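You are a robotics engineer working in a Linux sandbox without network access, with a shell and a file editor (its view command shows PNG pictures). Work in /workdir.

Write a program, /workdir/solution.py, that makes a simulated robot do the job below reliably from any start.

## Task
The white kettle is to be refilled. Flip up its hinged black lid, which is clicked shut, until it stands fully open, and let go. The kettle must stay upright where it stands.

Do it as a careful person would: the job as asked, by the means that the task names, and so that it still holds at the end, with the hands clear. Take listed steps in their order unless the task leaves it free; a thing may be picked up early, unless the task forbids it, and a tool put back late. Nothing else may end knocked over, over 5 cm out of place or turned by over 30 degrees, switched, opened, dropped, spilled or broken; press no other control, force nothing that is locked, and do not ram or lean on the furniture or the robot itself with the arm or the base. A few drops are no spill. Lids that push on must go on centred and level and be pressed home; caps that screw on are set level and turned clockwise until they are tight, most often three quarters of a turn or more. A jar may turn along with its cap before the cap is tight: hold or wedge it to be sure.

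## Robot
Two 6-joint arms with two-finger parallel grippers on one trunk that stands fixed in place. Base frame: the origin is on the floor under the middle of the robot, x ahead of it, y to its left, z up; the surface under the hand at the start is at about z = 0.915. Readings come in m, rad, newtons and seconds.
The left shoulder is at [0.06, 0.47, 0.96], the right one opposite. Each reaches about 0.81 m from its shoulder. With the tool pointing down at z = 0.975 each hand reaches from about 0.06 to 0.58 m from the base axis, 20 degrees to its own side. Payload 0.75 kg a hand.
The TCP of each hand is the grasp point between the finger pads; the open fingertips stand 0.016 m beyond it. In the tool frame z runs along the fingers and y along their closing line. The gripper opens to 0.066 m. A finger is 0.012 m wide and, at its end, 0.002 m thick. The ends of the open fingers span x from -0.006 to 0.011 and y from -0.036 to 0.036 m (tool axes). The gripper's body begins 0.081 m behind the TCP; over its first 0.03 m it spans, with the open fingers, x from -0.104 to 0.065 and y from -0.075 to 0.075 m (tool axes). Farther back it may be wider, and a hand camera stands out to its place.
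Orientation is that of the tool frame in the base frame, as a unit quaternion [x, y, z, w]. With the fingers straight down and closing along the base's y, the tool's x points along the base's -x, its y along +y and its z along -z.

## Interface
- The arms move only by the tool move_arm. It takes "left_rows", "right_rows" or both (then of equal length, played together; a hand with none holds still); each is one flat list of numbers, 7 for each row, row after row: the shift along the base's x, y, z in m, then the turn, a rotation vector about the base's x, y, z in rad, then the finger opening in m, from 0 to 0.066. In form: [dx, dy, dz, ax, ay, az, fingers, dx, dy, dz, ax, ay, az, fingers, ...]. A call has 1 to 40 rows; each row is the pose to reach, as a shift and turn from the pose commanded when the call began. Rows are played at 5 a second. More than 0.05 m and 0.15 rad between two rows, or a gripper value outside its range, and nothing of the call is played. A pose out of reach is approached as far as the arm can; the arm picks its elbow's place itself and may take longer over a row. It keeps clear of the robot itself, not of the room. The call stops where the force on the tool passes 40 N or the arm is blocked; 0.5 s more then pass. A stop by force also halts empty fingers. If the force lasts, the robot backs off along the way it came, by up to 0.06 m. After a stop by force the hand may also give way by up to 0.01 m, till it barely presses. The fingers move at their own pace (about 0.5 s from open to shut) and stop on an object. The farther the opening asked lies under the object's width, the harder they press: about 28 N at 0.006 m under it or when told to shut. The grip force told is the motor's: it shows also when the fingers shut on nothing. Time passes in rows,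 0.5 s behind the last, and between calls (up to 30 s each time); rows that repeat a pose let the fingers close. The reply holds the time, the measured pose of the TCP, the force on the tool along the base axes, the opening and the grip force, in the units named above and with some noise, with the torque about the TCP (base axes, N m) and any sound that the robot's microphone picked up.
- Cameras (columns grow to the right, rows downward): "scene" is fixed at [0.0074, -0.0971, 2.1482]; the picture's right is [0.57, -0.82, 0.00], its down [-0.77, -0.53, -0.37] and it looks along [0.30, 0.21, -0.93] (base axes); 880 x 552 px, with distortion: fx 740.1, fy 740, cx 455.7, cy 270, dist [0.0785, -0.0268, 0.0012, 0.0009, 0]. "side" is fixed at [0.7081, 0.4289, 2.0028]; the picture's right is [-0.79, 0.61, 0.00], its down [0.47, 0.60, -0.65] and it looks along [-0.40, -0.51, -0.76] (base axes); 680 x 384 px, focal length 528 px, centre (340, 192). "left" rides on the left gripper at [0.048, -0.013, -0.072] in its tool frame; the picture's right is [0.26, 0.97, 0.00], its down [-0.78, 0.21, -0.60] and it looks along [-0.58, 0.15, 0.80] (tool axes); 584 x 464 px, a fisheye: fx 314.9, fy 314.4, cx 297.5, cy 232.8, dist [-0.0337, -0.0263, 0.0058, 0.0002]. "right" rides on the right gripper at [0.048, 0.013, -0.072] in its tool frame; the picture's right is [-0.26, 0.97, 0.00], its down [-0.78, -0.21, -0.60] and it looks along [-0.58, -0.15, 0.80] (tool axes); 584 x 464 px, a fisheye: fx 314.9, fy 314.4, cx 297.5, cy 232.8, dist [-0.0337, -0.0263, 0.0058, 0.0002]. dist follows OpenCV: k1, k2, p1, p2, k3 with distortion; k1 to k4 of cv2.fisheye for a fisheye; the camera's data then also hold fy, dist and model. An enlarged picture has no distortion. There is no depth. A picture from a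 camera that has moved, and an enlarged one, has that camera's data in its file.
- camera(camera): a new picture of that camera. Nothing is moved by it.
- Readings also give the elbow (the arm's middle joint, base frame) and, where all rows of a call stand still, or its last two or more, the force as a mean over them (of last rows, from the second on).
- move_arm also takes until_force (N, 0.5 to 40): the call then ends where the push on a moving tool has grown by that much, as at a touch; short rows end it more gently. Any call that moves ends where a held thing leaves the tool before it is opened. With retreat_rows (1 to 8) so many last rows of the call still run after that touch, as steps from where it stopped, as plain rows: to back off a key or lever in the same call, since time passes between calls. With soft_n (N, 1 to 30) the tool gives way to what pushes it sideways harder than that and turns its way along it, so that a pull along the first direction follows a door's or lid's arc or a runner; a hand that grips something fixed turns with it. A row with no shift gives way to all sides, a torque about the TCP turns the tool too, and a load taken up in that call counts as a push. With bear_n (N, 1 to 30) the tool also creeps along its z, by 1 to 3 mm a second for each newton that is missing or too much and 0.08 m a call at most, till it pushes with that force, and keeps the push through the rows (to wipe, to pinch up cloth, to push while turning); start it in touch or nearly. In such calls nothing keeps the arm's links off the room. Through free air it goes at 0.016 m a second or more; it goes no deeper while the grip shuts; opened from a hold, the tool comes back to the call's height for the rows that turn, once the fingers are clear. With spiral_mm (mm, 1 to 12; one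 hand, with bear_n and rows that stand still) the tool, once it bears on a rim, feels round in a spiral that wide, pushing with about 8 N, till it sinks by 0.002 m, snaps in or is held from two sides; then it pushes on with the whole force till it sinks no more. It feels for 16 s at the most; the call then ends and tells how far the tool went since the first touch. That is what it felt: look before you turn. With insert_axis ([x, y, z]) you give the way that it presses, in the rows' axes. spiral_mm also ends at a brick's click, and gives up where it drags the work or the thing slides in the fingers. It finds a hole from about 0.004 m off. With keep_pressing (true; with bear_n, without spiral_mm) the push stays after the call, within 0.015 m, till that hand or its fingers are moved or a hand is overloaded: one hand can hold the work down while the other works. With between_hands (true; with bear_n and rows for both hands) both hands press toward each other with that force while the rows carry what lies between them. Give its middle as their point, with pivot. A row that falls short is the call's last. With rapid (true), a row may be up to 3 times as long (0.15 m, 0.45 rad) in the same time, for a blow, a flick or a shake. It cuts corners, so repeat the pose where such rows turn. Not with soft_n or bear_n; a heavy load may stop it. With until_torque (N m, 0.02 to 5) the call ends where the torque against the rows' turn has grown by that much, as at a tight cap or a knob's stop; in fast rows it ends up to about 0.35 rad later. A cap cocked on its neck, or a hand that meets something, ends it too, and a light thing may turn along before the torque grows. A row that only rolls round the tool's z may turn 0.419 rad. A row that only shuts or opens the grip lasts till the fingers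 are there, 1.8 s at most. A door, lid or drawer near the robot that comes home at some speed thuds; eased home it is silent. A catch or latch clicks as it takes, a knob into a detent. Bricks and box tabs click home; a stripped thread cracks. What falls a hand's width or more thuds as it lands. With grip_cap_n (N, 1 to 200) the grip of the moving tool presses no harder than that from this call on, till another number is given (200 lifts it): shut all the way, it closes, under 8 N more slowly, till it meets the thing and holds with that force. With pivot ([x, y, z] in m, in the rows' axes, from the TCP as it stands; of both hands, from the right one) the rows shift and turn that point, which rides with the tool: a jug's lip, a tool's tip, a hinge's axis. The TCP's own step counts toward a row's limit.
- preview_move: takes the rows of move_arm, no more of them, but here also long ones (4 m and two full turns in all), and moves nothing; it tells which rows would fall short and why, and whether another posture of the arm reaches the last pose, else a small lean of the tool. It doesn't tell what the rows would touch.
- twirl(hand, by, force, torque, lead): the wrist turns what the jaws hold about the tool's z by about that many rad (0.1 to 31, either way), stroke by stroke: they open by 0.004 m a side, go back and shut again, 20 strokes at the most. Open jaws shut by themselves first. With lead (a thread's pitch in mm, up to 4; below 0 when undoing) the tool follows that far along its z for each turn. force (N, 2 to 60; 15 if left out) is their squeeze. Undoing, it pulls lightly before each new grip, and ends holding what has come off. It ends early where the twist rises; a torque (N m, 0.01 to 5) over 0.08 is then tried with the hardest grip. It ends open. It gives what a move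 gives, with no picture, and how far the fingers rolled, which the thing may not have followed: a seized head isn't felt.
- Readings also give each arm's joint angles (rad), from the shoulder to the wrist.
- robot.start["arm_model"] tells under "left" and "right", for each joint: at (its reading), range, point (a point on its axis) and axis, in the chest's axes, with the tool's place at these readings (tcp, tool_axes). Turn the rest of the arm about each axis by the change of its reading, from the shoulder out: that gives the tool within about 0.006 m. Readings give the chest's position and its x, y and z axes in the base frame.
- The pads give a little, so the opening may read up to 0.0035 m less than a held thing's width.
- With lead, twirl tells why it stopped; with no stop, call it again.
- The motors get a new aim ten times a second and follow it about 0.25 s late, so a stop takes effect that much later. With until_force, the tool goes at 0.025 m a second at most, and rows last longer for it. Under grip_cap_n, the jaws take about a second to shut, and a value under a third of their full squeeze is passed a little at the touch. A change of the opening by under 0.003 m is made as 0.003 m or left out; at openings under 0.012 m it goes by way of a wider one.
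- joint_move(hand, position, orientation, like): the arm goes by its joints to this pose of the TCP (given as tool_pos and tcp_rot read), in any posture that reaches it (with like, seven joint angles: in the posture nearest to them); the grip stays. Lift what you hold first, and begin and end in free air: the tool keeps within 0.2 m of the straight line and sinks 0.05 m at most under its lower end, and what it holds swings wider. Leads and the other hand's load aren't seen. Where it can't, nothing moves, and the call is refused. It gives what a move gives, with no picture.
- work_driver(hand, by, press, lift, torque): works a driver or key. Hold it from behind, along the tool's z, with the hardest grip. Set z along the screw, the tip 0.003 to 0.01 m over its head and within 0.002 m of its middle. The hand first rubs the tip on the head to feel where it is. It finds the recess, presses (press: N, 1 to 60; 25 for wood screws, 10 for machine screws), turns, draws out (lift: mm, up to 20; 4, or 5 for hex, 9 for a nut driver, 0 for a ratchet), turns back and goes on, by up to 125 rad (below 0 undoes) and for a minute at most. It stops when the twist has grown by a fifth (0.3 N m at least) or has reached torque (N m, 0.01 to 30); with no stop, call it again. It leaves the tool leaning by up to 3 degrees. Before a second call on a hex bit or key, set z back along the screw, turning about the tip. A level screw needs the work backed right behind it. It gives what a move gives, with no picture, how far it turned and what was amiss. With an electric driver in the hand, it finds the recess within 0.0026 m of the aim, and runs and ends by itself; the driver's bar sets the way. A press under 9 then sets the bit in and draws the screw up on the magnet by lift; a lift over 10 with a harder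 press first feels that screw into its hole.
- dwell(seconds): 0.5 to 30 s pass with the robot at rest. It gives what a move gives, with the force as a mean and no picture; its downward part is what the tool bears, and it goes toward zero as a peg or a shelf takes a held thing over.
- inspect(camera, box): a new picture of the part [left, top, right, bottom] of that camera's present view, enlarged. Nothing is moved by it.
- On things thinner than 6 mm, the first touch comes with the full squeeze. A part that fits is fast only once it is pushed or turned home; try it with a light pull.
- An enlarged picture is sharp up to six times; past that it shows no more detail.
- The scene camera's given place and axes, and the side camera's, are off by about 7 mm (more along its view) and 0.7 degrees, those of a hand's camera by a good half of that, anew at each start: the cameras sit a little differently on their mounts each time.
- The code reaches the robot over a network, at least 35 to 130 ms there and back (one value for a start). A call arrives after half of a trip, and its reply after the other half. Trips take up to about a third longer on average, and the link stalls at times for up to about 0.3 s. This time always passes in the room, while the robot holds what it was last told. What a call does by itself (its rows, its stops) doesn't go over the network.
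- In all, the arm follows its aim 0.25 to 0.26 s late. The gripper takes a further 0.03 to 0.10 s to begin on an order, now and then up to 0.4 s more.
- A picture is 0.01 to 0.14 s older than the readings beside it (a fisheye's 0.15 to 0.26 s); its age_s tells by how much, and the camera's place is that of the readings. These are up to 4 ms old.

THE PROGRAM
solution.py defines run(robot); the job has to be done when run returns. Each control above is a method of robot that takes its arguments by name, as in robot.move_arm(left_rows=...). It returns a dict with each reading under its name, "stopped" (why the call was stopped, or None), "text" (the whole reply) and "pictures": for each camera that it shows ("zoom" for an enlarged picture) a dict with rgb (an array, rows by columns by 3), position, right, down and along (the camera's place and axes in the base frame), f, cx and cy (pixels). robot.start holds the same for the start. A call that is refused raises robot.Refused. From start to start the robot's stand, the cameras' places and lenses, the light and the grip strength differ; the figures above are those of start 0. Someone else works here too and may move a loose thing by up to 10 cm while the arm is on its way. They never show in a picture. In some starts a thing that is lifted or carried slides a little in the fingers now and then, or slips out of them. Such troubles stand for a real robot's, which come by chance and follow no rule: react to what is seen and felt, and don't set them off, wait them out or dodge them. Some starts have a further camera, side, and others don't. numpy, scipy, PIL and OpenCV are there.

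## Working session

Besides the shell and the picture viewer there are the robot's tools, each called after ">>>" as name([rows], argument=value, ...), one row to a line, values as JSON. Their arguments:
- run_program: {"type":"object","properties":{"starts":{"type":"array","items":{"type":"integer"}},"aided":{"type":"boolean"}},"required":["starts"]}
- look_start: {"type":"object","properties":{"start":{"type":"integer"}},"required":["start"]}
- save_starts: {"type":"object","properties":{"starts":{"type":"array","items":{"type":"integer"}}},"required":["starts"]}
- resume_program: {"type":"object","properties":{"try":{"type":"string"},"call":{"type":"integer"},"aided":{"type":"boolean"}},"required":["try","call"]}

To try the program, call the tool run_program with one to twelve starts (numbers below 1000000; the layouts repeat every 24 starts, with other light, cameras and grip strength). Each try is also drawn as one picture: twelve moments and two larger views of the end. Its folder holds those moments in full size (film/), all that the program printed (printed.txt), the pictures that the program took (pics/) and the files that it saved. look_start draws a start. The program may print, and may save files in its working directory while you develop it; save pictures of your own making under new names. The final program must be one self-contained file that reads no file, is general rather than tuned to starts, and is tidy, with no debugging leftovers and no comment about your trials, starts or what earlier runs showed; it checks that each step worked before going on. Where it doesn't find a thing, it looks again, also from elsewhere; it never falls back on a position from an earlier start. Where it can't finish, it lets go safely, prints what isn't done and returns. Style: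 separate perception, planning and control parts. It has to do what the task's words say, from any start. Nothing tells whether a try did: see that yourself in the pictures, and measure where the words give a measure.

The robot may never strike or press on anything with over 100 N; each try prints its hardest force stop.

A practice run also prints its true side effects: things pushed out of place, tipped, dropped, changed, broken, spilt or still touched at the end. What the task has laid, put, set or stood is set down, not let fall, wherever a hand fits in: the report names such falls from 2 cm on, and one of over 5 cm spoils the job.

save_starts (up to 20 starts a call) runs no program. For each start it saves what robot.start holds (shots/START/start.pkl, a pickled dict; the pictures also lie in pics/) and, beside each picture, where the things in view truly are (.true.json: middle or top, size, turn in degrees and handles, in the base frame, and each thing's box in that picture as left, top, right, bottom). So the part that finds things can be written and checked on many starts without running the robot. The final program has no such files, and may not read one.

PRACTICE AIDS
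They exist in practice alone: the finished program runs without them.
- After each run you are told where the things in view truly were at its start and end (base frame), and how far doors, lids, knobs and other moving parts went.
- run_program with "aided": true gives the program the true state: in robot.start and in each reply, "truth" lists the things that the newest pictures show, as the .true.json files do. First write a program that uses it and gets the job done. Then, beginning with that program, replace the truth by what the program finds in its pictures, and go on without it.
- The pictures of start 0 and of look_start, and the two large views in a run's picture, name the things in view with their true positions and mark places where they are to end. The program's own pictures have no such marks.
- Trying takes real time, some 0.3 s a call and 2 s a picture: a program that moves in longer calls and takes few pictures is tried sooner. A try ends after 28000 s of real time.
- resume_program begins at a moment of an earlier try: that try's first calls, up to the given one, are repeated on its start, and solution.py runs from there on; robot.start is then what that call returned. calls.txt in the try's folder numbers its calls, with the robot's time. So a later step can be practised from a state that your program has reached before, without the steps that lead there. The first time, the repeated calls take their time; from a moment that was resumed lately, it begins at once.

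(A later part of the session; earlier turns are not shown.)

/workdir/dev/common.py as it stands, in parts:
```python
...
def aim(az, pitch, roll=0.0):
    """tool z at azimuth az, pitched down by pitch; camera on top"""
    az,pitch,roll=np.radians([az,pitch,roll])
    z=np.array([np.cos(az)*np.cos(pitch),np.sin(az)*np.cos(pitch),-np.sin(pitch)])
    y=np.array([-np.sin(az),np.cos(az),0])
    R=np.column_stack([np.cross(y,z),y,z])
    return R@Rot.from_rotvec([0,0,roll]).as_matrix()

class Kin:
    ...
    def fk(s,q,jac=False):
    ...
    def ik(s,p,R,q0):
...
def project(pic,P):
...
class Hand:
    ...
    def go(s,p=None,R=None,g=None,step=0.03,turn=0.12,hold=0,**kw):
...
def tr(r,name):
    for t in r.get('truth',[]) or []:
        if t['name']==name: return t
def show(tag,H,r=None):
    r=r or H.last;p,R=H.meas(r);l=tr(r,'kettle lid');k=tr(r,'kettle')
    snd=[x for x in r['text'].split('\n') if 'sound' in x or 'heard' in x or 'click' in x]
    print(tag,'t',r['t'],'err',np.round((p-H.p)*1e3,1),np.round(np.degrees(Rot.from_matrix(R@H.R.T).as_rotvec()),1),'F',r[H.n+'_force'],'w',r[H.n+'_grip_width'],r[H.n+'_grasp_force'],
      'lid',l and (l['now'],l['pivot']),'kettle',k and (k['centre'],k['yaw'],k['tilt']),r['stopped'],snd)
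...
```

```bash
cd /workdir; cat > dev/an1.py <<'E'
import sys; sys.path.insert(0,'/workdir/dev')
from common import *
np.set_printoptions(linewidth=220,suppress=True,precision=2)
st,LOG=pickle.load(open(sys.argv[1],'rb'))
prev={};pc={}
for e in LOG:
    n=e['hand'];K=Kin(st,n);r=e['r'];q=np.array(r[n+'_joint angles'])
    qc,err=K.ik(e['p'],e['R'],q);p,R,J=K.fk(q,True)
    tau=J.T@np.r_[r[n+'_force'],r[n+'_moment']]
    dq=(q-prev.get(n,q))[K.idx];dc=(qc-pc.get(n,qc))[K.idx];prev[n]=q;pc[n]=qc
    print(n[0],'D' if 'dwell' in e else ' ','dcmd',np.round(dc*1e3).astype(int),'dq',np.round(dq*1e3).astype(int),'e',np.round((qc-q)[K.idx]*1e3).astype(int),'tau',tau,'pe',np.round((np.array(r[n+'_tool_pos'])-e['p'])*1e3),np.round(np.linalg.norm(p-r[n+'_tool_pos'])*1e3,1))
E
python3 dev/an1.py runs/005_start2/log.pkl
```

```text
l   dcmd [0 0 0 0 0 0] dq [0 0 0 0 0 0] e [ -2  10 -13   2   7  -2] tau [-0.36  0.94  4.02  0.05  2.15 -0.09] pe [-2.  1.  0.] 0.7
l   dcmd [ 281  248  114  150 -992 -543] dq [ 274  251  119  148 -988 -541] e [  5   7 -18   3   3  -4] tau [-0.18 -0.82  1.01 -0.17  1.35 -0.02] pe [ 1.  4. -4.] 0.7
l   dcmd [  -2    6   89   29 -128  114] dq [   1    5   76   30 -128  107] e [ 2  8 -6  3  3  3] tau [-0.24 -2.58 -2.59 -0.15 -0.8  -0.12] pe [-0.  3.  1.] 0.9
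l D dcmd [0 0 0 0 0 0] dq [0 0 2 2 0 0] e [ 2  8 -8  1  3  3] tau [-0.01 -2.18 -1.64 -0.11 -0.27 -0.14] pe [-0.  2.  0.] 0.8
l   dcmd [ -17   13 -130    3  186 -164] dq [ -10    7 -105    5  166 -157] e [ -5  14 -33  -1  23  -4] tau [ 1.02  1.58  5.51  0.13  3.65 -0.01] pe [-3. -0. -4.] 0.5
l   dcmd [  -5  108 -164   53   22   76] dq [  -5  117 -179   47   37   73] e [ -5   5 -18   5   8  -1] tau [ 0.51  2.37  5.89 -0.13  3.96 -0.03] pe [-2. -0. -3.] 0.3
l   dcmd [  27 -145  257  -75 -125   -9] dq [  24 -108  242  -75 -119   -7] e [ -2 -32  -2   5   3  -3] tau [-0.56 -0.2  -4.98 -0.   -3.58  0.05] pe [  5.  -5. -17.] 0.6
l   dcmd [  22  166 -386  -83  326   27] dq [  19  126 -363  -75  313   23] e [  1   8 -25  -3  15   1] tau [-0.38  2.66  5.97 -0.04  4.33 -0.02] pe [-0. -0. -4.] 0.5
l   dcmd [ -29 -134  331   78 -280  -63] dq [ -21  -93  307   68 -267  -56] e [ -7 -34  -2   7   2  -6] tau [ 0.5  -0.62 -5.4   0.19 -3.94 -0.02] pe [  4.  -7. -18.] 0.2
l D dcmd [0 0 0 0 0 0] dq [-1 -5  9  2 -7  0] e [ -6 -29 -11   5   9  -6] tau [ 0.66 -0.54 -5.12  0.2  -3.67 -0.04] pe [  4.  -7. -18.] 0.3
l   dcmd [-60 -44 -28  95  59 -70] dq [-60 -38 -30  94  64 -66] e [ -6 -35  -9   5   4 -10] tau [ 0.41  3.79  1.73 -0.06 -0.35 -0.01] pe [  5.  -7. -20.] 0.2
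l   dcmd [  79   43   18 -141  -54  105] dq [  75    7    7 -136  -50   97] e [-2  1  2  0  0 -2] tau [-0.63 -2.29 -1.88 -0.14 -0.41 -0.  ] pe [-1. -0.  2.] 0.4
l   dcmd [ -79  -74   39  227   63 -138] dq [ -75  -42   44  216   55 -131] e [ -5 -31  -3  11   8  -9] tau [-0.29  0.17 -4.81  0.25 -4.09 -0.02] pe [  6.  -6. -15.] 0.5
l   dcmd [  77   71  -37 -195  -65  100] dq [  70   31  -16 -174  -66   89] e [  2   9 -23  -9   9   2] tau [-0.55  1.8   5.41 -0.2   3.78  0.03] pe [-2.  1. -4.] 0.6
l   dcmd [  53   -8   87 -109  -96  125] dq [  51    5   68 -109  -92  119] e [ 3 -4 -4 -9  5  8] tau [-0.47 -2.49 -3.42 -0.15 -1.46  0.02] pe [ 1. -0. -3.] 0.6
l D dcmd [0 0 0 0 0 0] dq [ 0  0  2  0 -2  0] e [ 3 -4 -6 -9  7  8] tau [-0.2  -1.68 -2.41 -0.07 -1.01 -0.01] pe [ 1. -1. -4.] 0.5
l   dcmd [-69 -40 -14 117  56 -73] dq [-58  -8 -10 102  57 -54] e [ -7 -36 -11   6   6 -10] tau [ 0.98  3.97  2.52  0.21  0.22 -0.03] pe [  4.  -7. -22.] 0.5
l   dcmd [ -8 -25  14 -48  28  75] dq [ -9 -32  10 -44  20  68] e [ -6 -29  -7   2  14  -3] tau [ 0.12 -0.2  -4.55  0.1  -3.62  0.02] pe [  3.  -8. -15.] 0.5
l   dcmd [   4   87 -119   41   29  -92] dq [  -3   54 -111   38   38  -89] e [  1   4 -15   4   5  -7] tau [ 0.38  1.95  5.46 -0.04  3.44 -0.03] pe [-0.  2. -3.] 0.3
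l   dcmd [-301 -182  388  664 -112 -853] dq [-295 -146  371  660 -115 -853] e [ -5 -32   2   8   7  -7] tau [-1.59  0.83 -4.1   0.43 -3.41 -0.04] pe [  6.  -5. -13.] 0.6
l   dcmd [  36  -47  -11 -173  -10   90] dq [  23  -54    4 -146   -5   68] e [  8 -25 -13 -19   2  15] tau [-1.93  1.52 -1.31 -0.27 -1.45  0.04] pe [  5.  -2. -15.] 0.5
l D dcmd [0 0 0 0 0 0] dq [ 0 -2 -2 -4  0  1] e [  8 -23 -11 -15   2  14] tau [-0.59  2.98  1.78 -0.46 -0.21  0.04] pe [  5.  -2. -14.] 0.3
l   dcmd [-52  59   7 149  25 -57] dq [-42  30   0 127  29 -43] e [-2  5 -4  7 -1 -1] tau [ 1.71 -0.25  2.54 -0.23  1.81 -0.06] pe [-2.  1. -0.] 0.2
l   dcmd [-22 -55 -47 -21 141 -32] dq [-23 -21 -38 -10 136 -33] e [ -1 -28 -13  -4   4   0] tau [ 0.48  3.52  2.69 -0.48  0.16  0.06] pe [  5.  -3. -16.] 0.5
l   dcmd [  25   36   71   40 -175    1] dq [  24    3   62   42 -176   -2] e [ 0  4 -4 -7  4  3] tau [ 0.08 -2.17 -1.84  0.36 -0.16 -0.05] pe [-1. -0.  1.] 0.7
l   dcmd [ -57  -41   57  203  111 -155] dq [ -52   -9   55  192  105 -141] e [ -5 -28  -2   5  10 -11] tau [-1.45  1.17 -3.51  0.61 -3.14 -0.05] pe [  6.  -4. -12.] 0.5
l   dcmd [  43   73 -115 -145  -44  126] dq [  33   35  -96 -129  -37  108] e [  5  10 -21 -11   3   8] tau [ 0.94  1.13  4.54 -0.9   2.89  0.01] pe [-2.  2. -3.] 0.4
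l D dcmd [0 0 0 0 0 0] dq [ 2  4 -6 -4  0  2] e [  3   6 -15  -7   3   6] tau [ 0.88  0.47  3.69 -0.64  2.58  0.05] pe [-2.  2. -2.] 0.4
l   dcmd [ 41 -26 -36 -77  10  19] dq [ 40   0 -38 -78   7  24] e [  4 -19 -13  -7   6   1] tau [-0.08  3.12  3.13 -0.75  0.65  0.01] pe [  5.  -1. -13.] 0.2
l   dcmd [-15  21  77  47 -78  -8] dq [-10   0  65  40 -68  -7] e [-1  2 -1  0 -4  0] tau [-0.05 -2.26 -2.51  0.49 -0.52 -0.1 ] pe [-2.  0.  0.] 0.3
l   dcmd [-35  28 -22  18  40  26] dq [-35  24  -9  21  35  21] e [ -1   5 -14  -3   1   5] tau [ 2.26  0.59  4.45 -0.73  2.8  -0.12] pe [-2.  0. -3.] 0.4
l   dcmd [ 22  -7 -34 -29  29 -14] dq [ 17   2 -30 -23  23  -7] e [  4  -4 -19  -9   7  -2] tau [ 0.35  1.54  3.63 -0.72  1.64  0.11] pe [ 1.  1. -7.] 0.3
l   dcmd [  15 -105  170 -100 -115   38] dq [  18  -84  152 -105 -108   30] e [  1 -25  -1  -4   1   6] tau [-2.47  0.56 -4.04  0.19 -2.89 -0.  ] pe [  4.  -2. -11.] 0.4
l D dcmd [0 0 0 0 0 0] dq [0 0 2 0 0 0] e [  1 -25  -3  -4   1   6] tau [-1.93  0.98 -3.06  0.16 -2.34  0.04] pe [  4.  -2. -11.] 0.4
l   dcmd [ 26  38 -69  63  20 -20] dq [ 24   9 -61  58  19 -16] e [  3   5 -10   1   1   1] tau [ 1.03  0.39  4.13 -0.81  2.4  -0.07] pe [-0.  2. -2.] 0.4
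l   dcmd [ -36  105 -146  122   25  -63] dq [ -31   99 -133  124   17  -63] e [ -2  11 -23  -1   9   1] tau [ 2.05  0.73  4.43 -0.8   2.79 -0.05] pe [-2.  1. -4.] 0.6
l   dcmd [  -3 -104  120  -93    4   48] dq [ -6 -66 101 -80   9  42] e [  1 -27  -4 -14   4   7] tau [-1.28  0.73 -3.87  0.7  -2.82  0.04] pe [  5.  -4. -12.] 0.5
l   dcmd [  38  -63 -481 -809 1101 1385] dq [  51  -94 -490 -829 1108 1387] e [-12   3   6   7  -3   5] tau [-0.08  1.25  3.88  0.2   1.95 -0.09] pe [-2. -1.  3.] 0.3
r   dcmd [0 0 0 0 0 0] dq [0 0 0 0 0 0] e [ 4  1 -2  4  0  5] tau [-0.25  1.46  4.29  0.12  1.95 -0.1 ] pe [ 0. -1. -0.] 0.3
r   dcmd [ 281  248  114  150 -992 -543] dq [ 288  246  130  141 -990 -527] e [ -3   3 -19  12  -2 -11] tau [-0.21  2.51  5.89 -0.24  3.89 -0.05] pe [-1. -2. -6.] 0.5
r   dcmd [ -27  -19  101    8 -181   44] dq [ -21    3   82   13 -180   32] e [ -9 -19   0   8  -3   1] tau [ 0.39 -1.82 -4.8   0.04 -2.67 -0.13] pe [  1.   5. -10.] 0.5
r D dcmd [0 0 0 0 0 0] dq [-1 -2  1  1 -1  0] e [ -8 -17  -1   7  -2   1] tau [ 0.41 -0.82 -3.73  0.09 -2.22 -0.08] pe [  1.   4. -10.] 1.2
r   dcmd [   4   48 -143   51  194  -71] dq [   0   27 -124   51  178  -67] e [ -3   4 -20   7  15  -3] tau [ 0.36  1.92  6.   -0.16  3.89 -0.02] pe [ 0.  0. -5.] 0.6
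r   dcmd [-33 -31 106 -22 -70  51] dq [-30   1  95 -17 -60  49] e [ -6 -28  -9   2   4  -1] tau [-0.01 -0.97 -5.7   0.21 -3.77 -0.02] pe [  3.   5. -17.] 0.5
r   dcmd [ 73   5 -63 -59  36 -10] dq [ 65  -5 -54 -53  35  -8] e [  2 -18 -18  -4   6  -3] tau [-0.44  3.37  3.97 -0.09  1.56  0.06] pe [  3.   2. -17.] 0.8
r   dcmd [ -61  -74   40   58  -22 -146] dq [ -55  -63   24   49  -19 -142] e [ -4 -29  -2   5   3  -7] tau [-0.23 -1.53 -5.86  0.04 -3.73  0.  ] pe [  5.   6. -15.] 0.3
r   dcmd [ 41 103 -83 -54  72 148] dq [ 39  68 -63 -56  65 143] e [ -2   7 -22   7  10  -1] tau [ 0.11  2.39  6.02  0.02  3.64 -0.02] pe [-1. -1. -4.] 0.7
r D dcmd [0 0 0 0 0 0] dq [ 2  0 -2 -2  0  2] e [ -4   7 -20   9  10  -3] tau [-0.66  0.82  3.39 -0.2   2.31  0.01] pe [-1. -1. -4.] 0.5
r   dcmd [  10   75 -214   -2  183  -72] dq [   5   74 -207    6  179  -68] e [  0   8 -27   1  14  -7] tau [-0.48  2.85  6.41 -0.15  4.34  0.08] pe [-0. -1. -5.] 0.5
r   dcmd [   6 -147  341   -2 -285   71] dq [   2 -107  310    5 -267   58] e [  4 -32   4  -6  -4   5] tau [-0.72 -0.82 -5.56 -0.09 -3.66  0.03] pe [  5.   5. -15.] 0.4
r   dcmd [ -60  123 -272   72  193   58] dq [ -51   86 -246   61  175   59] e [ -5   5 -22   5  13   5] tau [ 0.6   2.57  6.09 -0.12  4.   -0.07] pe [-1.  1. -6.] 0.8
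r   dcmd [  54 -115  210  -68 -119  -43] dq [  47  -81  191  -61 -110  -31] e [  2 -29  -3  -2   4  -7] tau [-0.26 -1.03 -5.46  0.11 -3.68  0.1 ] pe [  6.   5. -15.] 0.2
r   dcmd [ -62   51  -88  100   61 -147] dq [ -58   16  -70   94   54 -149] e [ -2   6 -21   4  11  -6] tau [ 1.    2.33  5.89 -0.02  3.66 -0.01] pe [-1.  0. -5.] 1.1
r D dcmd [0 0 0 0 0 0] dq [ 0  2 -2  0  0  0] e [ -2   4 -19   4  11  -6] tau [0.94 1.68 5.   0.01 3.24 0.01] pe [-1.  0. -4.] 1.0
r   dcmd [  53  -44  119  -45 -103   82] dq [ 49 -14 107 -42 -93  75] e [  2 -26  -7   0   1   2] tau [-1.08 -0.48 -5.11 -0.12 -3.52  0.05] pe [  5.   4. -16.] 0.7
r   dcmd [  51  102 -227  -27  180   88] dq [  54   66 -208  -31  168   93] e [ -1   9 -26   4  13  -3] tau [-0.29  2.81  6.5  -0.32  4.22 -0.05] pe [-0. -1. -5.] 0.3
r   dcmd [ -41  -75  203  -16 -191  -34] dq [ -36  -36  181  -16 -181  -30] e [ -6 -29  -4   4   3  -7] tau [-0.   -1.41 -5.88  0.17 -3.83  0.06] pe [  3.   6. -16.] 0.9
r   dcmd [-315 -162  316  662  -40 -860] dq [-318 -163  306  660  -42 -860] e [ -3 -28   5   6   5  -7] tau [-1.44  0.58 -4.11  0.53 -3.35 -0.02] pe [  6.   4. -10.] 0.3
r   dcmd [  22   98 -132  -87   18  180] dq [  14   67 -110  -75   15  165] e [  5   4 -17  -7   9   8] tau [ 0.91  1.61  5.16 -0.8   2.81  0.03] pe [ 0. -2. -3.] 1.0
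r D dcmd [0 0 0 0 0 0] dq [ 2  1 -5 -2  2  2] e [  3   3 -12  -5   7   6] tau [ 0.62  0.68  4.04 -0.64  2.38  0.  ] pe [ 1. -2. -2.] 0.4
r   dcmd [  -9  -77   85   49   -1 -117] dq [  -5  -42   62   49    5 -108] e [ -1 -33  11  -5   0  -3] tau [-1.4   0.23 -4.34  0.51 -3.47 -0.05] pe [  7.   5. -11.] 1.1
r   dcmd [  56  -64   52 -174  -56  140] dq [  54  -73   60 -175  -50  140] e [  2 -24   3  -4  -6  -3] tau [-1.59 -0.45 -4.8   0.42 -2.95  0.01] pe [  4.   2. -10.] 0.5
r   dcmd [ -79   75  -19  256   58 -240] dq [ -79   49   -5  252   50 -239] e [  2   2 -11   0   2  -4] tau [ 1.97  0.39  3.63 -0.52  2.25 -0.  ] pe [-1. -1. -3.] 0.6
r   dcmd [-70  22 -76 110  61 -66] dq [-66  19 -67 113  54 -69] e [ -2   6 -20  -2   9  -1] tau [ 2.72  0.69  4.62 -0.89  3.   -0.07] pe [-2. -0. -5.] 0.6
r   dcmd [  61  -36   61 -127  -62   70] dq [  52   -3   42 -113  -54   53] e [  7 -28  -2 -16   1  15] tau [-2.07  0.23 -4.15  0.63 -2.86  0.03] pe [  6.   2. -12.] 0.6
r D dcmd [0 0 0 0 0 0] dq [ 2 -2  2 -2 -1  2] e [  5 -26  -4 -14   2  13] tau [-2.13  0.74 -3.58  0.46 -2.71  0.05] pe [  6.   2. -12.] 0.7
r   dcmd [  -9  -27   16 -115   41   57] dq [  -5  -26   14 -115   38   61] e [  2 -27  -1 -14   5   9] tau [-1.1  -0.14 -4.6   0.81 -3.43  0.02] pe [  5.   4. -11.] 0.3
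r   dcmd [ 14  12  41 148 -64 -76] dq [ 12   0  33 131 -51 -58] e [  4 -15   7   3  -8  -8] tau [-1.52 -1.15 -3.57  0.44 -1.78 -0.03] pe [ 3.  0. -5.] 0.5
r   dcmd [ -41   80  -24   88   20 -125] dq [ -33   59    2   89    4 -129] e [ -4   5 -19   2   8  -4] tau [ 2.53  0.13  4.   -0.71  2.62 -0.07] pe [-2. -0. -5.] 0.5
r   dcmd [  74  -77  -35 -187  -20  211] dq [  64  -44  -40 -171  -12  199] e [  6 -28 -14 -14   0   8] tau [-0.41  3.86  3.32 -0.89  0.79  0.01] pe [  6.   2. -18.] 0.8
r   dcmd [-15  51 -92 -84  94 107] dq [ -8  20 -91 -91  87 110] e [ -1   3 -15  -7   6   5] tau [ 1.51  1.11  4.37 -0.39  2.84  0.05] pe [-1.  0. -4.] 0.7
r D dcmd [0 0 0 0 0 0] dq [-2  0  0 -2  0  2] e [  1   3 -15  -5   6   3] tau [ 0.69  0.25  2.55 -0.28  1.88  0.  ] pe [-1.  0. -4.] 0.4
r   dcmd [ 22 -60 119  88 -99 -69] dq [ 21 -28 101  86 -89 -65] e [  1 -29   3  -3  -4  -1] tau [-1.64 -0.03 -4.56  0.51 -2.92 -0.04] pe [  5.   3. -12.] 0.3
r   dcmd [ -58  -12   99  110  -80 -169] dq [ -58  -14  103  117  -80 -176] e [  1 -27   0 -10  -4   6] tau [-1.67  0.44 -3.82  0.57 -2.44 -0.  ] pe [  4.   3. -12.] 0.3
r   dcmd [  13   37 -129  -87  127   63] dq [  12    3 -110  -89  113   64] e [  2   6 -19  -8  10   6] tau [ 1.3   1.03  4.56 -0.71  2.53  0.03] pe [-1. -1. -4.] 0.4
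r   dcmd [  44 -109 -425 -793 1049 1416] dq [  53 -104 -438 -803 1052 1417] e [-7  1 -6  2  6  5] tau [ 0.17  1.42  4.48  0.41  2.19 -0.1 ] pe [-1.  2. -1.] 0.7
```

```bash
cd /workdir; cat > dev/x4.py <<'E'
def run(robot):
    H=Hand(robot,'right');lid=tr(robot.start,'kettle lid')
    k=np.array(lid['handles'][0]);pv=np.array(lid['pivot']);log=[]
    H.go([0.3,-0.35,1.25],aim(0,80))
    R0=aim(45,48)
    H.go(k+[-0.05,-0.05,0.08],R0)
    H.go(k-R0[:,2]*0.03+[0,0,0.01],R0,step=0.015);show('near',H)
    H.go(k-R0[:,2]*0.004+[0,0,0.004],step=0.008);show('at',H)
    log.append(robot.camera(camera='right'))
    H.go(g=0.0,hold=5,grip_cap_n=25);show('grip',H)
    log.append(robot.camera(camera='right'))
    p0=H.p
    for z in range(10,75,5):
        r=H.go(p0+[0,0,z*1e-3],step=0.003);show('z%d'%z,H)
        l=tr(r,'kettle lid')
        if l and l['now']>3: print(r['text']);break
    log.append(robot.camera(camera='right'))
    if not(l and l['now']>3): H.go(p0,step=0.005);show('back',H)
    H.go(g=0.05,hold=3);show('open',H)
    H.last=robot.dwell(seconds=2);show('dwell',H)
    log.append(robot.camera(camera='right'))
    st={k:v for k,v in robot.start.items() if k!='pictures'}
    pickle.dump((st,LOG),open('log.pkl','wb'));pickle.dump(log,open('pics.pkl','wb'))
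E
cat dev/common.py dev/x4.py > solution.py
```

```text
(no output)
```

>>> run_program(starts=[2,3,4], aided=true)

```text
start 2: the program ran to its end; ended at 33 s after 25 calls; force stops 0; side effects: none; picture: runs/006_start2/film.png
truly, at the start (base frame, m): kettle lid middle [0.439, -0.017, 1.114], turned to -0.0 degrees (shut 0.0, open 82.0); slice of bread middle [0.371, 0.5, 0.922]; slice of bread middle [0.371, 0.36, 0.922]; toaster browning dial middle [0.521, 0.47, 0.953], turned to 100.0 degrees (shut 0.0, open 250.0); dispenser tap middle [0.555, -0.65, 1.114], turned to 0.0 degrees (shut 0.0, open 50.0); toaster cancel button middle [0.525, 0.53, 0.953], slid to -0.0 (shut 0.0, open 0.002); cereal dispenser knob middle [0.551, -0.3, 1.067], turned to -0.0 degrees (shut 0.0, open 360.0); toaster lever middle [0.631, 0.5, 1.041], slid to -0.0 (shut 0.0, open 0.076); toaster middle [0.662, 0.5, 1.01], turned -90.0 degrees; cereal dispenser middle [0.64, -0.3, 1.1], turned -90.0 degrees; iced tea dispenser middle [0.658, -0.65, 1.079], turned -90.0 degrees; dispenser lid middle [0.68, -0.65, 1.258], turned 90.0 degrees
truly, at the end (base frame, m): kettle lid middle [0.435, -0.021, 1.114], turned to -0.0 degrees (shut 0.0, open 82.0); kettle middle [0.439, 0.007, 1.013], turned 83.0 degrees; kettle switch middle [0.537, 0.02, 0.937], turned to 0.0 degrees (shut 0.0, open 14.0); slice of bread middle [0.371, 0.5, 0.922]; slice of bread middle [0.371, 0.36, 0.922]; toaster browning dial middle [0.521, 0.47, 0.953], turned to 100.0 degrees (shut 0.0, open 250.0); cereal dispenser knob middle [0.551, -0.3, 1.067], turned to -0.0 degrees (shut 0.0, open 360.0); toaster cancel button middle [0.525, 0.53, 0.953], slid to -0.0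 (shut 0.0, open 0.002); kettle base middle [0.63, 0.138, 0.926], turned -90.0 degrees; toaster lever middle [0.631, 0.5, 1.041], slid to -0.0 (shut 0.0, open 0.076); cereal dispenser middle [0.64, -0.3, 1.1], turned -90.0 degrees; toaster middle [0.662, 0.5, 1.01], turned -90.0 degrees; kettle plug middle [0.887, -0.02, 1.1], turned -90.0 degrees
truly, parts that move: kettle lid turns from 0 (shut) to 82 (open) degrees: -0 at the start, -0 to -0 on the way, -0 at the end; toaster browning dial turns from 0 (shut) to 250 (open) degrees: 100 at the start, 100 to 100 on the way, 100 at the end; dispenser tap turns from 0 (shut) to 50 (open) degrees: 0 at the start, 0 to 0 on the way, 0 at the end; toaster cancel button slides from 0 (shut) to 2 (open) mm: -0 at the start, -0 to -0 on the way, -0 at the end; cereal dispenser knob turns from 0 (shut) to 360 (open) degrees: -0 at the start, -0 to -0 on the way, -0 at the end; toaster lever slides from 0 (shut) to 76 (open) mm: -0 at the start, -0 to -0 on the way, -0 at the end; kettle switch turns from 0 (shut) to 14 (open) degrees: -0 at the start, -0 to -0 on the way, 0 at the end
 measured one []
z15 t 12.7 err [  1.6  -2.6 -10.1] [-0.4  0.  -0.3] F [-8.3, -9.7, -11.7] w 0.0 19.1 lid (-0.0, [0.441, 0.038, 1.114]) kettle ([0.438, 0.008, 1.013], 85.0, 0) None []
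z20 t 13.7 err [ 0.9 -3.5 -8.2] [-0.2 -0.1 -0.5] F [-9.2, -11.1, -11.5] w 0.0 19.2 lid (-0.0, [0.441, 0.038, 1.114]) kettle ([0.438, 0.008, 1.013], 85.0, 0) None []
z25 t 14.7 err [ 0.4 -4.5 -3.3] [ 0.1 -0.5 -0.5] F [-12.8, -15.7, -12.9] w 0.0 19.0 lid (-0.0, [0.441, 0.038, 1.114]) kettle ([0.438, 0.008, 1.013], 85.0, 0) None []
z30 t 15.8 err [-0.1 -5.  -1.2] [ 0.2 -0.6 -0.6] F [-15.4, -16.6, -14.3] w 0.0 19.1 lid (-0.0, [0.441, 0.038, 1.114]) kettle ([0.438, 0.008, 1.013], 85.0, 0) None []
z35 t 16.8 err [ 0.8 -4.3 -0.7] [ 0.2 -0.6 -0.6] F [-15.5, -17.4, -14.9] w 0.0 19.4 lid (-0.0, [0.441, 0.038, 1.114]) kettle ([0.438, 0.008, 1.013], 85.0, 0) None []
z40 t 17.8 err [ 0.7 -4.1 -1.3] [ 0.2 -0.6 -0.6] F [-16.0, -16.8, -15.8] w 0.0 19.4 lid (-0.0, [0.441, 0.038, 1.114]) kettle ([0.438, 0.008, 1.013], 85.0, 0) None []
z45 t 18.8 err [ 0.4 -4.8 -1.1] [ 0.2 -0.7 -0.6] F [-15.7, -17.5, -16.2] w 0.0 19.5 lid (-0.0, [0.441, 0.038, 1.114]) kettle ([0.438, 0.008, 1.013], 85.0, 0) None []
z50 t 19.9 err [ 0.9 -4.7 -0.8] [ 0.2 -0.6 -0.6] F [-14.9, -17.1, -16.7] w 0.0 19.3 lid (-0.0, [0.441, 0.038, 1.114]) kettle ([0.438, 0.008, 1.013], 85.0, 0) None []
z55 t 20.9 err [ 1.  -4.4 -0.8] [ 0.2 -0.6 -0.6] F [-16.2, -17.3, -17.8] w 0.0 19.8 lid (-0.0, [0.441, 0.038, 1.114]) kettle ([0.438, 0.008, 1.013], 85.0, 0) None []
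z60 t 21.9 err [ 1.4 -4.2 -0.8] [ 0.2 -0.6 -0.6] F [-16.5, -18.5, -17.7] w 0.0 19.4 lid (-0.0, [0.441, 0.038, 1.114]) kettle ([0.438, 0.008, 1.013], 85.0, 0) None []
z65 t 22.9 err [ 1.2 -4.3 -0.9] [ 0.2 -0.6 -0.6] F [-15.6, -19.4, -18.3] w 0.0 19.2 lid (-0.0, [0.441, 0.038, 1.114]) kettle ([0.438, 0.008, 1.013], 85.0, 0) None []
z70 t 24.0 err [ 1.9 -3.9  0. ] [ 0.2 -0.6 -0.6] F [-15.4, -20.0, -19.1] w 0.0 19.5 lid (-0.0, [0.441, 0.038, 1.114]) kettle ([0.438, 0.008, 1.013], 85.0, 0) None []
back t 27.7 err [ 4.2 -0.5  2. ] [ 0.7 -1.6 -0.1] F [16.6, 21.1, 17.4] w 0.0 19.1 lid (-0.0, [0.441, 0.038, 1.114]) kettle ([0.438, 0.008, 1.013], 85.0, 0) None []
open t 29.6 err [ 1.3 -2.8 -2.1] [ 0.1 -0.4 -0.2] F [0.9, 1.5, 2.1] w 0.0496 0.0 lid (-0.0, [0.442, 0.037, 1.114]) kettle ([0.439, 0.007, 1.013], 83.0, 0) None []
dwell t 32.2 err [ 1.3 -3.  -2.6] [ 0.1 -0.3 -0.2] F [0.0, 0.3, 0.9] w 0.0496 0.0 lid (-0.0, [0.442, 0.037, 1.114]) kettle ([0.439, 0.007, 1.013], 83.0, 0) None []

start 3: the program ran to its end; ended at 19 s after 15 calls; force stops 0; side effects: none; picture: runs/006_start3/film.png
truly, at the start (base frame, m): kettle lid middle [0.439, -0.067, 1.114], turned to -0.0 degrees (shut 0.0, open 82.0); slice of bread middle [0.371, 0.45, 0.922]; cereal dispenser knob middle [0.551, -0.35, 1.067], turned to -0.0 degrees (shut 0.0, open 360.0); slice of bread middle [0.371, 0.31, 0.922]; toaster cancel button middle [0.525, 0.48, 0.953], slid to -0.0 (shut 0.0, open 0.002); toaster browning dial middle [0.521, 0.42, 0.953], turned to 100.0 degrees (shut 0.0, open 250.0); dispenser tap middle [0.555, -0.7, 1.114], turned to 0.0 degrees (shut 0.0, open 50.0); toaster lever middle [0.631, 0.45, 1.041], slid to -0.0 (shut 0.0, open 0.076); cereal dispenser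 middle [0.64, -0.35, 1.1], turned -90.0 degrees; toaster middle [0.662, 0.45, 1.01], turned -90.0 degrees; iced tea dispenser middle [0.658, -0.7, 1.079], turned -90.0 degrees; breakfast drawers top drawer middle [0.491, -0.451, 0.754], slid to 0.0 (shut 0.0, open 0.42)
truly, at the end (base frame, m): kettle lid middle [0.438, -0.068, 1.117], turned to 2.8 degrees (shut 0.0, open 82.0); kettle middle [0.438, -0.04, 1.013], turned 90.0 degrees; kettle switch middle [0.535, -0.016, 0.937], turned to 0.0 degrees (shut 0.0, open 14.0); slice of bread middle [0.371, 0.45, 0.922]; slice of bread middle [0.371, 0.31, 0.922]; toaster cancel button middle [0.525, 0.48, 0.953], slid to -0.0 (shut 0.0, open 0.002); cereal dispenser knob middle [0.551, -0.35, 1.067], turned to -0.0 degrees (shut 0.0, open 360.0); toaster browning dial middle [0.521, 0.42, 0.953], turned to 100.0 degrees (shut 0.0, open 250.0); kettle base middle [0.63, 0.088, 0.926], turned -90.0 degrees; toaster lever middle [0.631, 0.45, 1.041], slid to -0.0 (shut 0.0, open 0.076); cereal dispenser middle [0.64, -0.35, 1.1], turned -90.0 degrees; toaster middle [0.662, 0.45, 1.01], turned -90.0 degrees; kettle plug middle [0.887, -0.07, 1.1], turned -90.0 degrees
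truly, parts that move: kettle lid turns from 0 (shut) to 82 (open) degrees: -0 at the start, -0 to 9.8 on the way, 2.8 at the end; cereal dispenser knob turns from 0 (shut) to 360 (open) degrees: -0 at the start, -0 to -0 on the way, -0 at the end; toaster cancel button slides from 0 (shut) to 2 (open) mm: -0 at the start, -0 to -0 on the way, -0 at the end; toaster browning dial turns from 0 (shut) to 250 (open) degrees: 100 at the start, 100 to 100 on the way, 100 at the end; dispenser tap turns from 0 (shut) to 50 (open) degrees: 0 at the start, 0 to 0 on the way, 0 at the end; toaster lever slides from 0 (shut) to 76 (open) mm: -0 at the start, -0 to -0 on the way, -0 at the end; breakfast drawers top drawer slides from 0 (shut) to 420 (open) mm: 0 at the start, 0 to 0 on the way, 0 at the end; kettle switch turns from 0 (shut) to 14 (open) degrees: -0 at the start, -0 to -0 on the way, 0 at the end
near t 5.5 err [-1.9  0.5 -3.2] [-0.4  0.3 -0. ] F [-7.0, -4.7, -2.6] w 0.0661 0.0 lid (-0.0, [0.44, -0.008, 1.114]) kettle ([0.44, -0.039, 1.013], 90.0, 0) None []
at t 6.8 err [-1.6  1.   1.3] [ 0.1 -0.2 -0. ] F [1.3, 3.2, 8.5] w 0.0661 0.0 lid (-0.0, [0.44, -0.008, 1.114]) kettle ([0.44, -0.039, 1.013], 90.0, 0) None []
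grip t 10.1 err [ 1.9 -1.7 -2.2] [-0.  -0.  -0.3] F [2.1, -0.8, 5.9] w 0.0228 22.2 lid (-0.0, [0.44, -0.009, 1.114]) kettle ([0.44, -0.039, 1.013], 90.0, 0) None []
z10 t 11.5 err [  1.7  -1.6 -11.9] [-0.7  0.7 -0.2] F [-12.4, -13.1, -16.0] w 0.0228 23.0 lid (0.1, [0.44, -0.009, 1.114]) kettle ([0.44, -0.039, 1.013], 90.0, 0) None []
z15 t 12.4 err [  1.7  -1.5 -16.8] [-1.2  1.1 -0.2] F [-12.8, -14.7, -19.4] w 0.0228 23.2 lid (0.1, [0.44, -0.009, 1.114]) kettle ([0.44, -0.039, 1.013], 90.0, 0) None []
z20 t 13.4 err [  1.6  -0.6 -18.6] [-1.6  1.2  0.2] F [-8.7, -9.3, -11.6] w 0.0228 23.1 lid (2.8, [0.44, -0.009, 1.114]) kettle ([0.44, -0.039, 1.013], 90.0, 0) None []
z25 t 14.3 err [  0.7   1.3 -14.2] [-1.   0.7  0.4] F [-12.4, -12.7, -17.7] w 0.0228 22.6 lid (9.6, [0.439, -0.01, 1.114]) kettle ([0.439, -0.04, 1.013], 90.0, 0) None []
t: 14.3
left_tool_pos: [0.3003, 0.4702, 1.1578]
left_tcp_rot: [0.001, 1.0, 0.0, -0.004]
left_force: [-0.4, 0.8, -0.1]
left_moment: [-0.07, -0.1, -0.03]
left_grip_width: 0.0661
left_grasp_force: 0.0
left_joint angles: [0.0, -0.335, 0.0, 1.585, 0.0, 1.902, -0.002]
left_elbow: [0.0179, 0.47, 1.263]
right_tool_pos: [0.4388, -0.0836, 1.1548]
right_tcp_rot: [-0.362, 0.865, 0.133, 0.322]
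right_force: [-12.4, -12.7, -17.7]
right_moment: [0.12, -0.47, -0.03]
right_grip_width: 0.0228
right_grasp_force: 22.6
right_joint angles: [0.798, 0.199, 0.0, 1.159, -0.007, 1.075, 0.003]
right_elbow: [0.1421, -0.3861, 1.2421]
right joints allow a turn about the tool's z of: [2.967, -2.967]
chest position: [0.0002, 0.0002, 0.9599]
chest axes: [[1.0, 0.0, -0.0001], [0.0, 1.0, -0.0001], [0.0001, 0.0001, 1.0]]
open t 16.4 err [ -0.1   1.7 -13.3] [-0.8  0.9  0.5] F [-0.4, -0.5, -0.1] w 0.0498 0.0 lid (2.8, [0.438, -0.01, 1.114]) kettle ([0.438, -0.04, 1.013], 90.0, 0) None []
dwell t 18.9 err [ -0.1   1.7 -13.3] [-0.8  0.9  0.5] F [-0.4, 0.3, -0.1] w 0.0498 0.1 lid (2.8, [0.438, -0.01, 1.114]) kettle ([0.438, -0.04, 1.013], 90.0, 0) None []

start 4: the program ran to its end; ended at 33 s after 25 calls; force stops 6, the hardest at 40 N; side effects: none; picture: runs/006_start4/film.png
truly, at the start (base frame, m): kettle lid middle [0.439, 0.033, 1.114], turned to -0.0 degrees (shut 0.0, open 82.0); slice of bread middle [0.371, 0.41, 0.922]; slice of bread middle [0.371, 0.55, 0.922]; dispenser tap middle [0.555, -0.6, 1.114], turned to 0.0 degrees (shut 0.0, open 50.0); toaster browning dial middle [0.521, 0.52, 0.953], turned to 100.0 degrees (shut 0.0, open 250.0); toaster cancel button middle [0.525, 0.58, 0.953], slid to -0.0 (shut 0.0, open 0.002); cereal dispenser knob middle [0.551, -0.25, 1.067], turned to -0.0 degrees (shut 0.0, open 360.0); toaster lever middle [0.631, 0.55, 1.041], slid to -0.0 (shut 0.0, open 0.076); toaster middle [0.662, 0.55, 1.01], turned -90.0 degrees; iced tea dispenser middle [0.658, -0.6, 1.079], turned -90.0 degrees; dispenser lid middle [0.68, -0.6, 1.258], turned 90.0 degrees; cereal dispenser middle [0.64, -0.25, 1.1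], turned -90.0 degrees
truly, at the end (base frame, m): kettle lid middle [0.438, 0.031, 1.114], turned to -0.0 degrees (shut 0.0, open 82.0); kettle middle [0.439, 0.059, 1.013], turned 90.0 degrees; kettle switch middle [0.535, 0.083, 0.937], turned to 0.0 degrees (shut 0.0, open 14.0); slice of bread middle [0.371, 0.41, 0.922]; slice of bread middle [0.371, 0.55, 0.922]; cereal dispenser knob middle [0.551, -0.25, 1.067], turned to -0.0 degrees (shut 0.0, open 360.0); toaster browning dial middle [0.521, 0.52, 0.953], turned to 100.0 degrees (shut 0.0, open 250.0); toaster cancel button middle [0.525, 0.58, 0.953], slid to -0.0 (shut 0.0, open 0.002); kettle base middle [0.63, 0.188, 0.926], turned -90.0 degrees; cereal dispenser middle [0.64, -0.25, 1.1], turned -90.0 degrees; toaster lever middle [0.631, 0.55, 1.041], slid to -0.0 (shut 0.0, open 0.076); toaster middle [0.662, 0.55, 1.01], turned -90.0 degrees; kettle plug middle [0.887, 0.03, 1.1], turned -90.0 degrees
truly, parts that move: kettle lid turns from 0 (shut) to 82 (open) degrees: -0 at the start, -0 to 0.1 on the way, -0 at the end; dispenser tap turns from 0 (shut) to 50 (open) degrees: 0 at the start, 0 to 0 on the way, 0 at the end; toaster browning dial turns from 0 (shut) to 250 (open) degrees: 100 at the start, 100 to 100 on the way, 100 at the end; toaster cancel button slides from 0 (shut) to 2 (open) mm: -0 at the start, -0 to -0 on the way, -0 at the end; cereal dispenser knob turns from 0 (shut) to 360 (open) degrees: -0 at the start, -0 to -0 on the way, -0 at the end; toaster lever slides from 0 (shut) to 76 (open) mm: -0 at the start, -0 to -0 on the way, -0 at the end; kettle switch turns from 0 (shut) to 14 (open) degrees: -0 at the start, -0 to -0 on the way, 0 at the end
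 90.0, 0) None []
z35 t 18.4 err [ -1.4   0.3 -37.1] [-2.6  1.6 -0.1] F [13.8, 19.8, 19.3] w 0.0229 22.9 lid (-0.0, [0.44, 0.091, 1.114]) kettle ([0.44, 0.061, 1.013], 90.0, 0) stopped in row 2 (right hand): the force on the tool passed its limit at 40 N (the readings are from after the stop); the commanded pose is now the measured one []
z40 t 19.4 err [ -2.   -0.5 -41.9] [-3.   1.8 -0.2] F [-18.3, -25.4, -22.1] w 0.0229 23.3 lid (0.1, [0.439, 0.09, 1.114]) kettle ([0.439, 0.06, 1.013], 90.0, 0) None []
z45 t 20.5 err [ -1.4  -0.1 -47. ] [-3.2  2.  -0.3] F [13.4, 21.3, 19.6] w 0.0229 22.5 lid (-0.0, [0.439, 0.09, 1.114]) kettle ([0.439, 0.06, 1.013], 90.0, 0) stopped in row 2 (right hand): the force on the tool passed its limit at 40 N (the readings are from after the stop); the commanded pose is now the measured one []
z50 t 21.5 err [ -2.1  -0.9 -51.7] [-3.6  2.3 -0.3] F [-17.7, -25.2, -22.2] w 0.0229 22.8 lid (0.1, [0.439, 0.09, 1.114]) kettle ([0.439, 0.06, 1.013], 90.0, 0) None []
z55 t 22.6 err [ -1.7  -0.6 -56.9] [-4.   2.6 -0.3] F [13.3, 20.1, 18.1] w 0.0229 23.1 lid (-0.0, [0.439, 0.09, 1.114]) kettle ([0.439, 0.06, 1.013], 90.0, 0) stopped in row 2 (right hand): the force on the tool passed its limit at 40 N (the readings are from after the stop); the commanded pose is now the measured one []
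z60 t 23.8 err [ -2.1  -1.2 -61.6] [-4.6  3.  -0.5] F [-17.0, -24.1, -18.6] w 0.0229 23.5 lid (0.1, [0.439, 0.089, 1.114]) kettle ([0.439, 0.059, 1.013], 90.0, 0) None []
z65 t 24.8 err [ -2.   -0.8 -66.4] [-5.   3.3 -0.4] F [-9.0, -12.6, -12.0] w 0.0229 22.8 lid (0.1, [0.439, 0.09, 1.114]) kettle ([0.439, 0.059, 1.013], 90.0, 0) None []
z70 t 25.9 err [ -2.3  -1.2 -71.6] [-5.3  3.5 -0.5] F [-8.6, -12.0, -13.9] w 0.0229 22.9 lid (0.1, [0.439, 0.089, 1.114]) kettle ([0.439, 0.059, 1.013], 90.0, 0) None []
back t 28.3 err [-2.5 -1.7 -2.1] [-1.7  0.4  0.1] F [-12.1, -15.4, -15.2] w 0.0229 22.9 lid (-0.0, [0.439, 0.089, 1.114]) kettle ([0.439, 0.059, 1.013], 90.0, 0) stopped in row 9 (right hand): the force on the tool passed its limit at 40 N (the readings are from after the stop); the commanded pose is now the measured one []
open t 29.9 err [-3.9 -3.7  2.7] [-1.7  0.4 -0.1] F [-14.9, -21.4, -16.2] w 0.0499 0.0 lid (-0.0, [0.439, 0.089, 1.114]) kettle ([0.439, 0.059, 1.013], 90.0, 0) None []
dwell t 32.5 err [-3.8 -3.6  3.2] [-1.7  0.5 -0.1] F [-12.9, -16.7, -11.4] w 0.0499 0.0 lid (-0.0, [0.439, 0.089, 1.114]) kettle ([0.439, 0.059, 1.013], 90.0, 0) None []
```

```bash
cd /workdir; head -6 runs/006_start2/printed.txt; head -9 runs/006_start4/printed.txt; python3 - <<'E'
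import sys; sys.path.insert(0,'/workdir/dev')
from common import *
from PIL import Image,ImageDraw
S=Image.new('RGB',(584*3,464*3))
for j,s in enumerate((2,3,4)):
    l=pickle.load(open(f'runs/006_start{s}/pics.pkl','rb'))
    for i,r in enumerate(l[:3]):
        pic=r['pictures']['right'];im=Image.fromarray(pic['rgb']).point(lambda v:255*(v/255)**0.7);d=ImageDraw.Draw(im)
        u=project(pic,tr(r,'kettle lid')['handles'][0])[0];d.ellipse([u[0]-3,u[1]-3,u[0]+3,u[1]+3],fill=(255,0,0))
        S.paste(im.rotate(180),(i*584,j*464))
S.save('dev/v.png')
E
```

```text
near t 6.2 err [-4.3 -0.1 -6. ] [-0.6  0.7 -0.3] F [-13.2, -14.2, -9.2] w 0.066 0.1 lid (-0.0, [0.44, 0.042, 1.114]) kettle ([0.44, 0.011, 1.013], 90.0, 0) None []
at t 7.6 err [-2.8  0.3 -0.5] [ 0.1  0.1 -0.1] F [0.8, 2.8, 7.1] w 0.066 0.1 lid (-0.0, [0.44, 0.042, 1.114]) kettle ([0.44, 0.011, 1.013], 90.0, 0) None []
grip t 9.9 err [ 4.5 -5.4 -0.4] [-0.4 -0.5 -0.9] F [-1.0, -6.6, 1.4] w 0.0192 25.3 lid (-0.0, [0.439, 0.04, 1.114]) kettle ([0.438, 0.01, 1.013], 87.0, 0) None []
z10 t 11.7 err [ 2.1 -1.7 -5.3] [-0.2 -0.3 -0.4] F [8.9, 11.3, 9.5] w 0.0 19.5 lid (-0.0, [0.441, 0.038, 1.114]) kettle ([0.438, 0.008, 1.013], 85.0, 0) stopped in row 4 (right hand): the held thing left the tool; the commanded pose is now the measured one []
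z15 t 12.7 err [  1.6  -2.6 -10.1] [-0.4  0.  -0.3] F [-8.3, -9.7, -11.7] w 0.0 19.1 lid (-0.0, [0.441, 0.038, 1.114]) kettle ([0.438, 0.008, 1.013], 85.0, 0) None []
z20 t 13.7 err [ 0.9 -3.5 -8.2] [-0.2 -0.1 -0.5] F [-9.2, -11.1, -11.5] w 0.0 19.2 lid (-0.0, [0.441, 0.038, 1.114]) kettle ([0.438, 0.008, 1.013], 85.0, 0) None []
near t 6.7 err [-2.6  0.2 -6.1] [-0.4  0.4 -0. ] F [-15.9, -19.1, -14.2] w 0.066 0.0 lid (-0.0, [0.44, 0.092, 1.114]) kettle ([0.44, 0.061, 1.013], 90.0, 0) None []
at t 8.2 err [-2.9  0.9 -0.7] [-0.  -0.   0.1] F [0.0, 0.6, 5.6] w 0.066 0.1 lid (-0.0, [0.44, 0.092, 1.114]) kettle ([0.44, 0.061, 1.013], 90.0, 0) None []
grip t 11.3 err [-1.9  1.  -2.2] [-0.2 -0.1  0.2] F [-6.4, -8.1, -1.0] w 0.0229 22.4 lid (-0.0, [0.44, 0.091, 1.114]) kettle ([0.44, 0.061, 1.013], 90.0, 0) None []
z10 t 12.9 err [ -1.8   1.1 -11.9] [-1.   0.6  0.1] F [-19.7, -26.8, -17.9] w 0.0229 22.9 lid (0.1, [0.44, 0.091, 1.114]) kettle ([0.44, 0.061, 1.013], 90.0, 0) None []
z15 t 14.2 err [ -0.9   1.8 -16.9] [-1.4  0.9  0.2] F [10.9, 13.9, 12.8] w 0.0229 22.8 lid (0.0, [0.44, 0.092, 1.114]) kettle ([0.44, 0.062, 1.013], 90.0, 0) stopped in row 2 (right hand): the force on the tool passed its limit at 40 N (the readings are from after the stop); the commanded pose is now the measured one []
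z20 t 15.2 err [ -1.3   1.  -21.9] [-1.9  1.2  0.1] F [-18.3, -27.4, -22.6] w 0.0229 23.1 lid (0.1, [0.44, 0.091, 1.114]) kettle ([0.44, 0.061, 1.013], 90.0, 0) None []
z25 t 16.2 err [ -0.9   1.3 -27.1] [-2.   1.3 -0.1] F [14.4, 19.7, 18.9] w 0.0229 23.0 lid (-0.0, [0.44, 0.092, 1.114]) kettle ([0.44, 0.061, 1.013], 90.0, 0) stopped in row 2 (right hand): the force on the tool passed its limit at 40 N (the readings are from after the stop); the commanded pose is now the measured one []
z30 t 17.3 err [ -1.8  -0.  -31.9] [-2.4  1.6 -0. ] F [-18.4, -25.4, -22.6] w 0.0229 23.0 lid (0.1, [0.44, 0.091, 1.114]) kettle ([0.44, 0.061, 1.013], 90.0, 0) None []
z35 t 18.4 err [ -1.4   0.3 -37.1] [-2.6  1.6 -0.1] F [13.8, 19.8, 19.3] w 0.0229 22.9 lid (-0.0, [0.44, 0.091, 1.114]) kettle ([0.44, 0.061, 1.013], 90.0, 0) stopped in row 2 (right hand): the force on the tool passed its limit at 40 N (the readings are from after the stop); the commanded pose is now the measured one []
```

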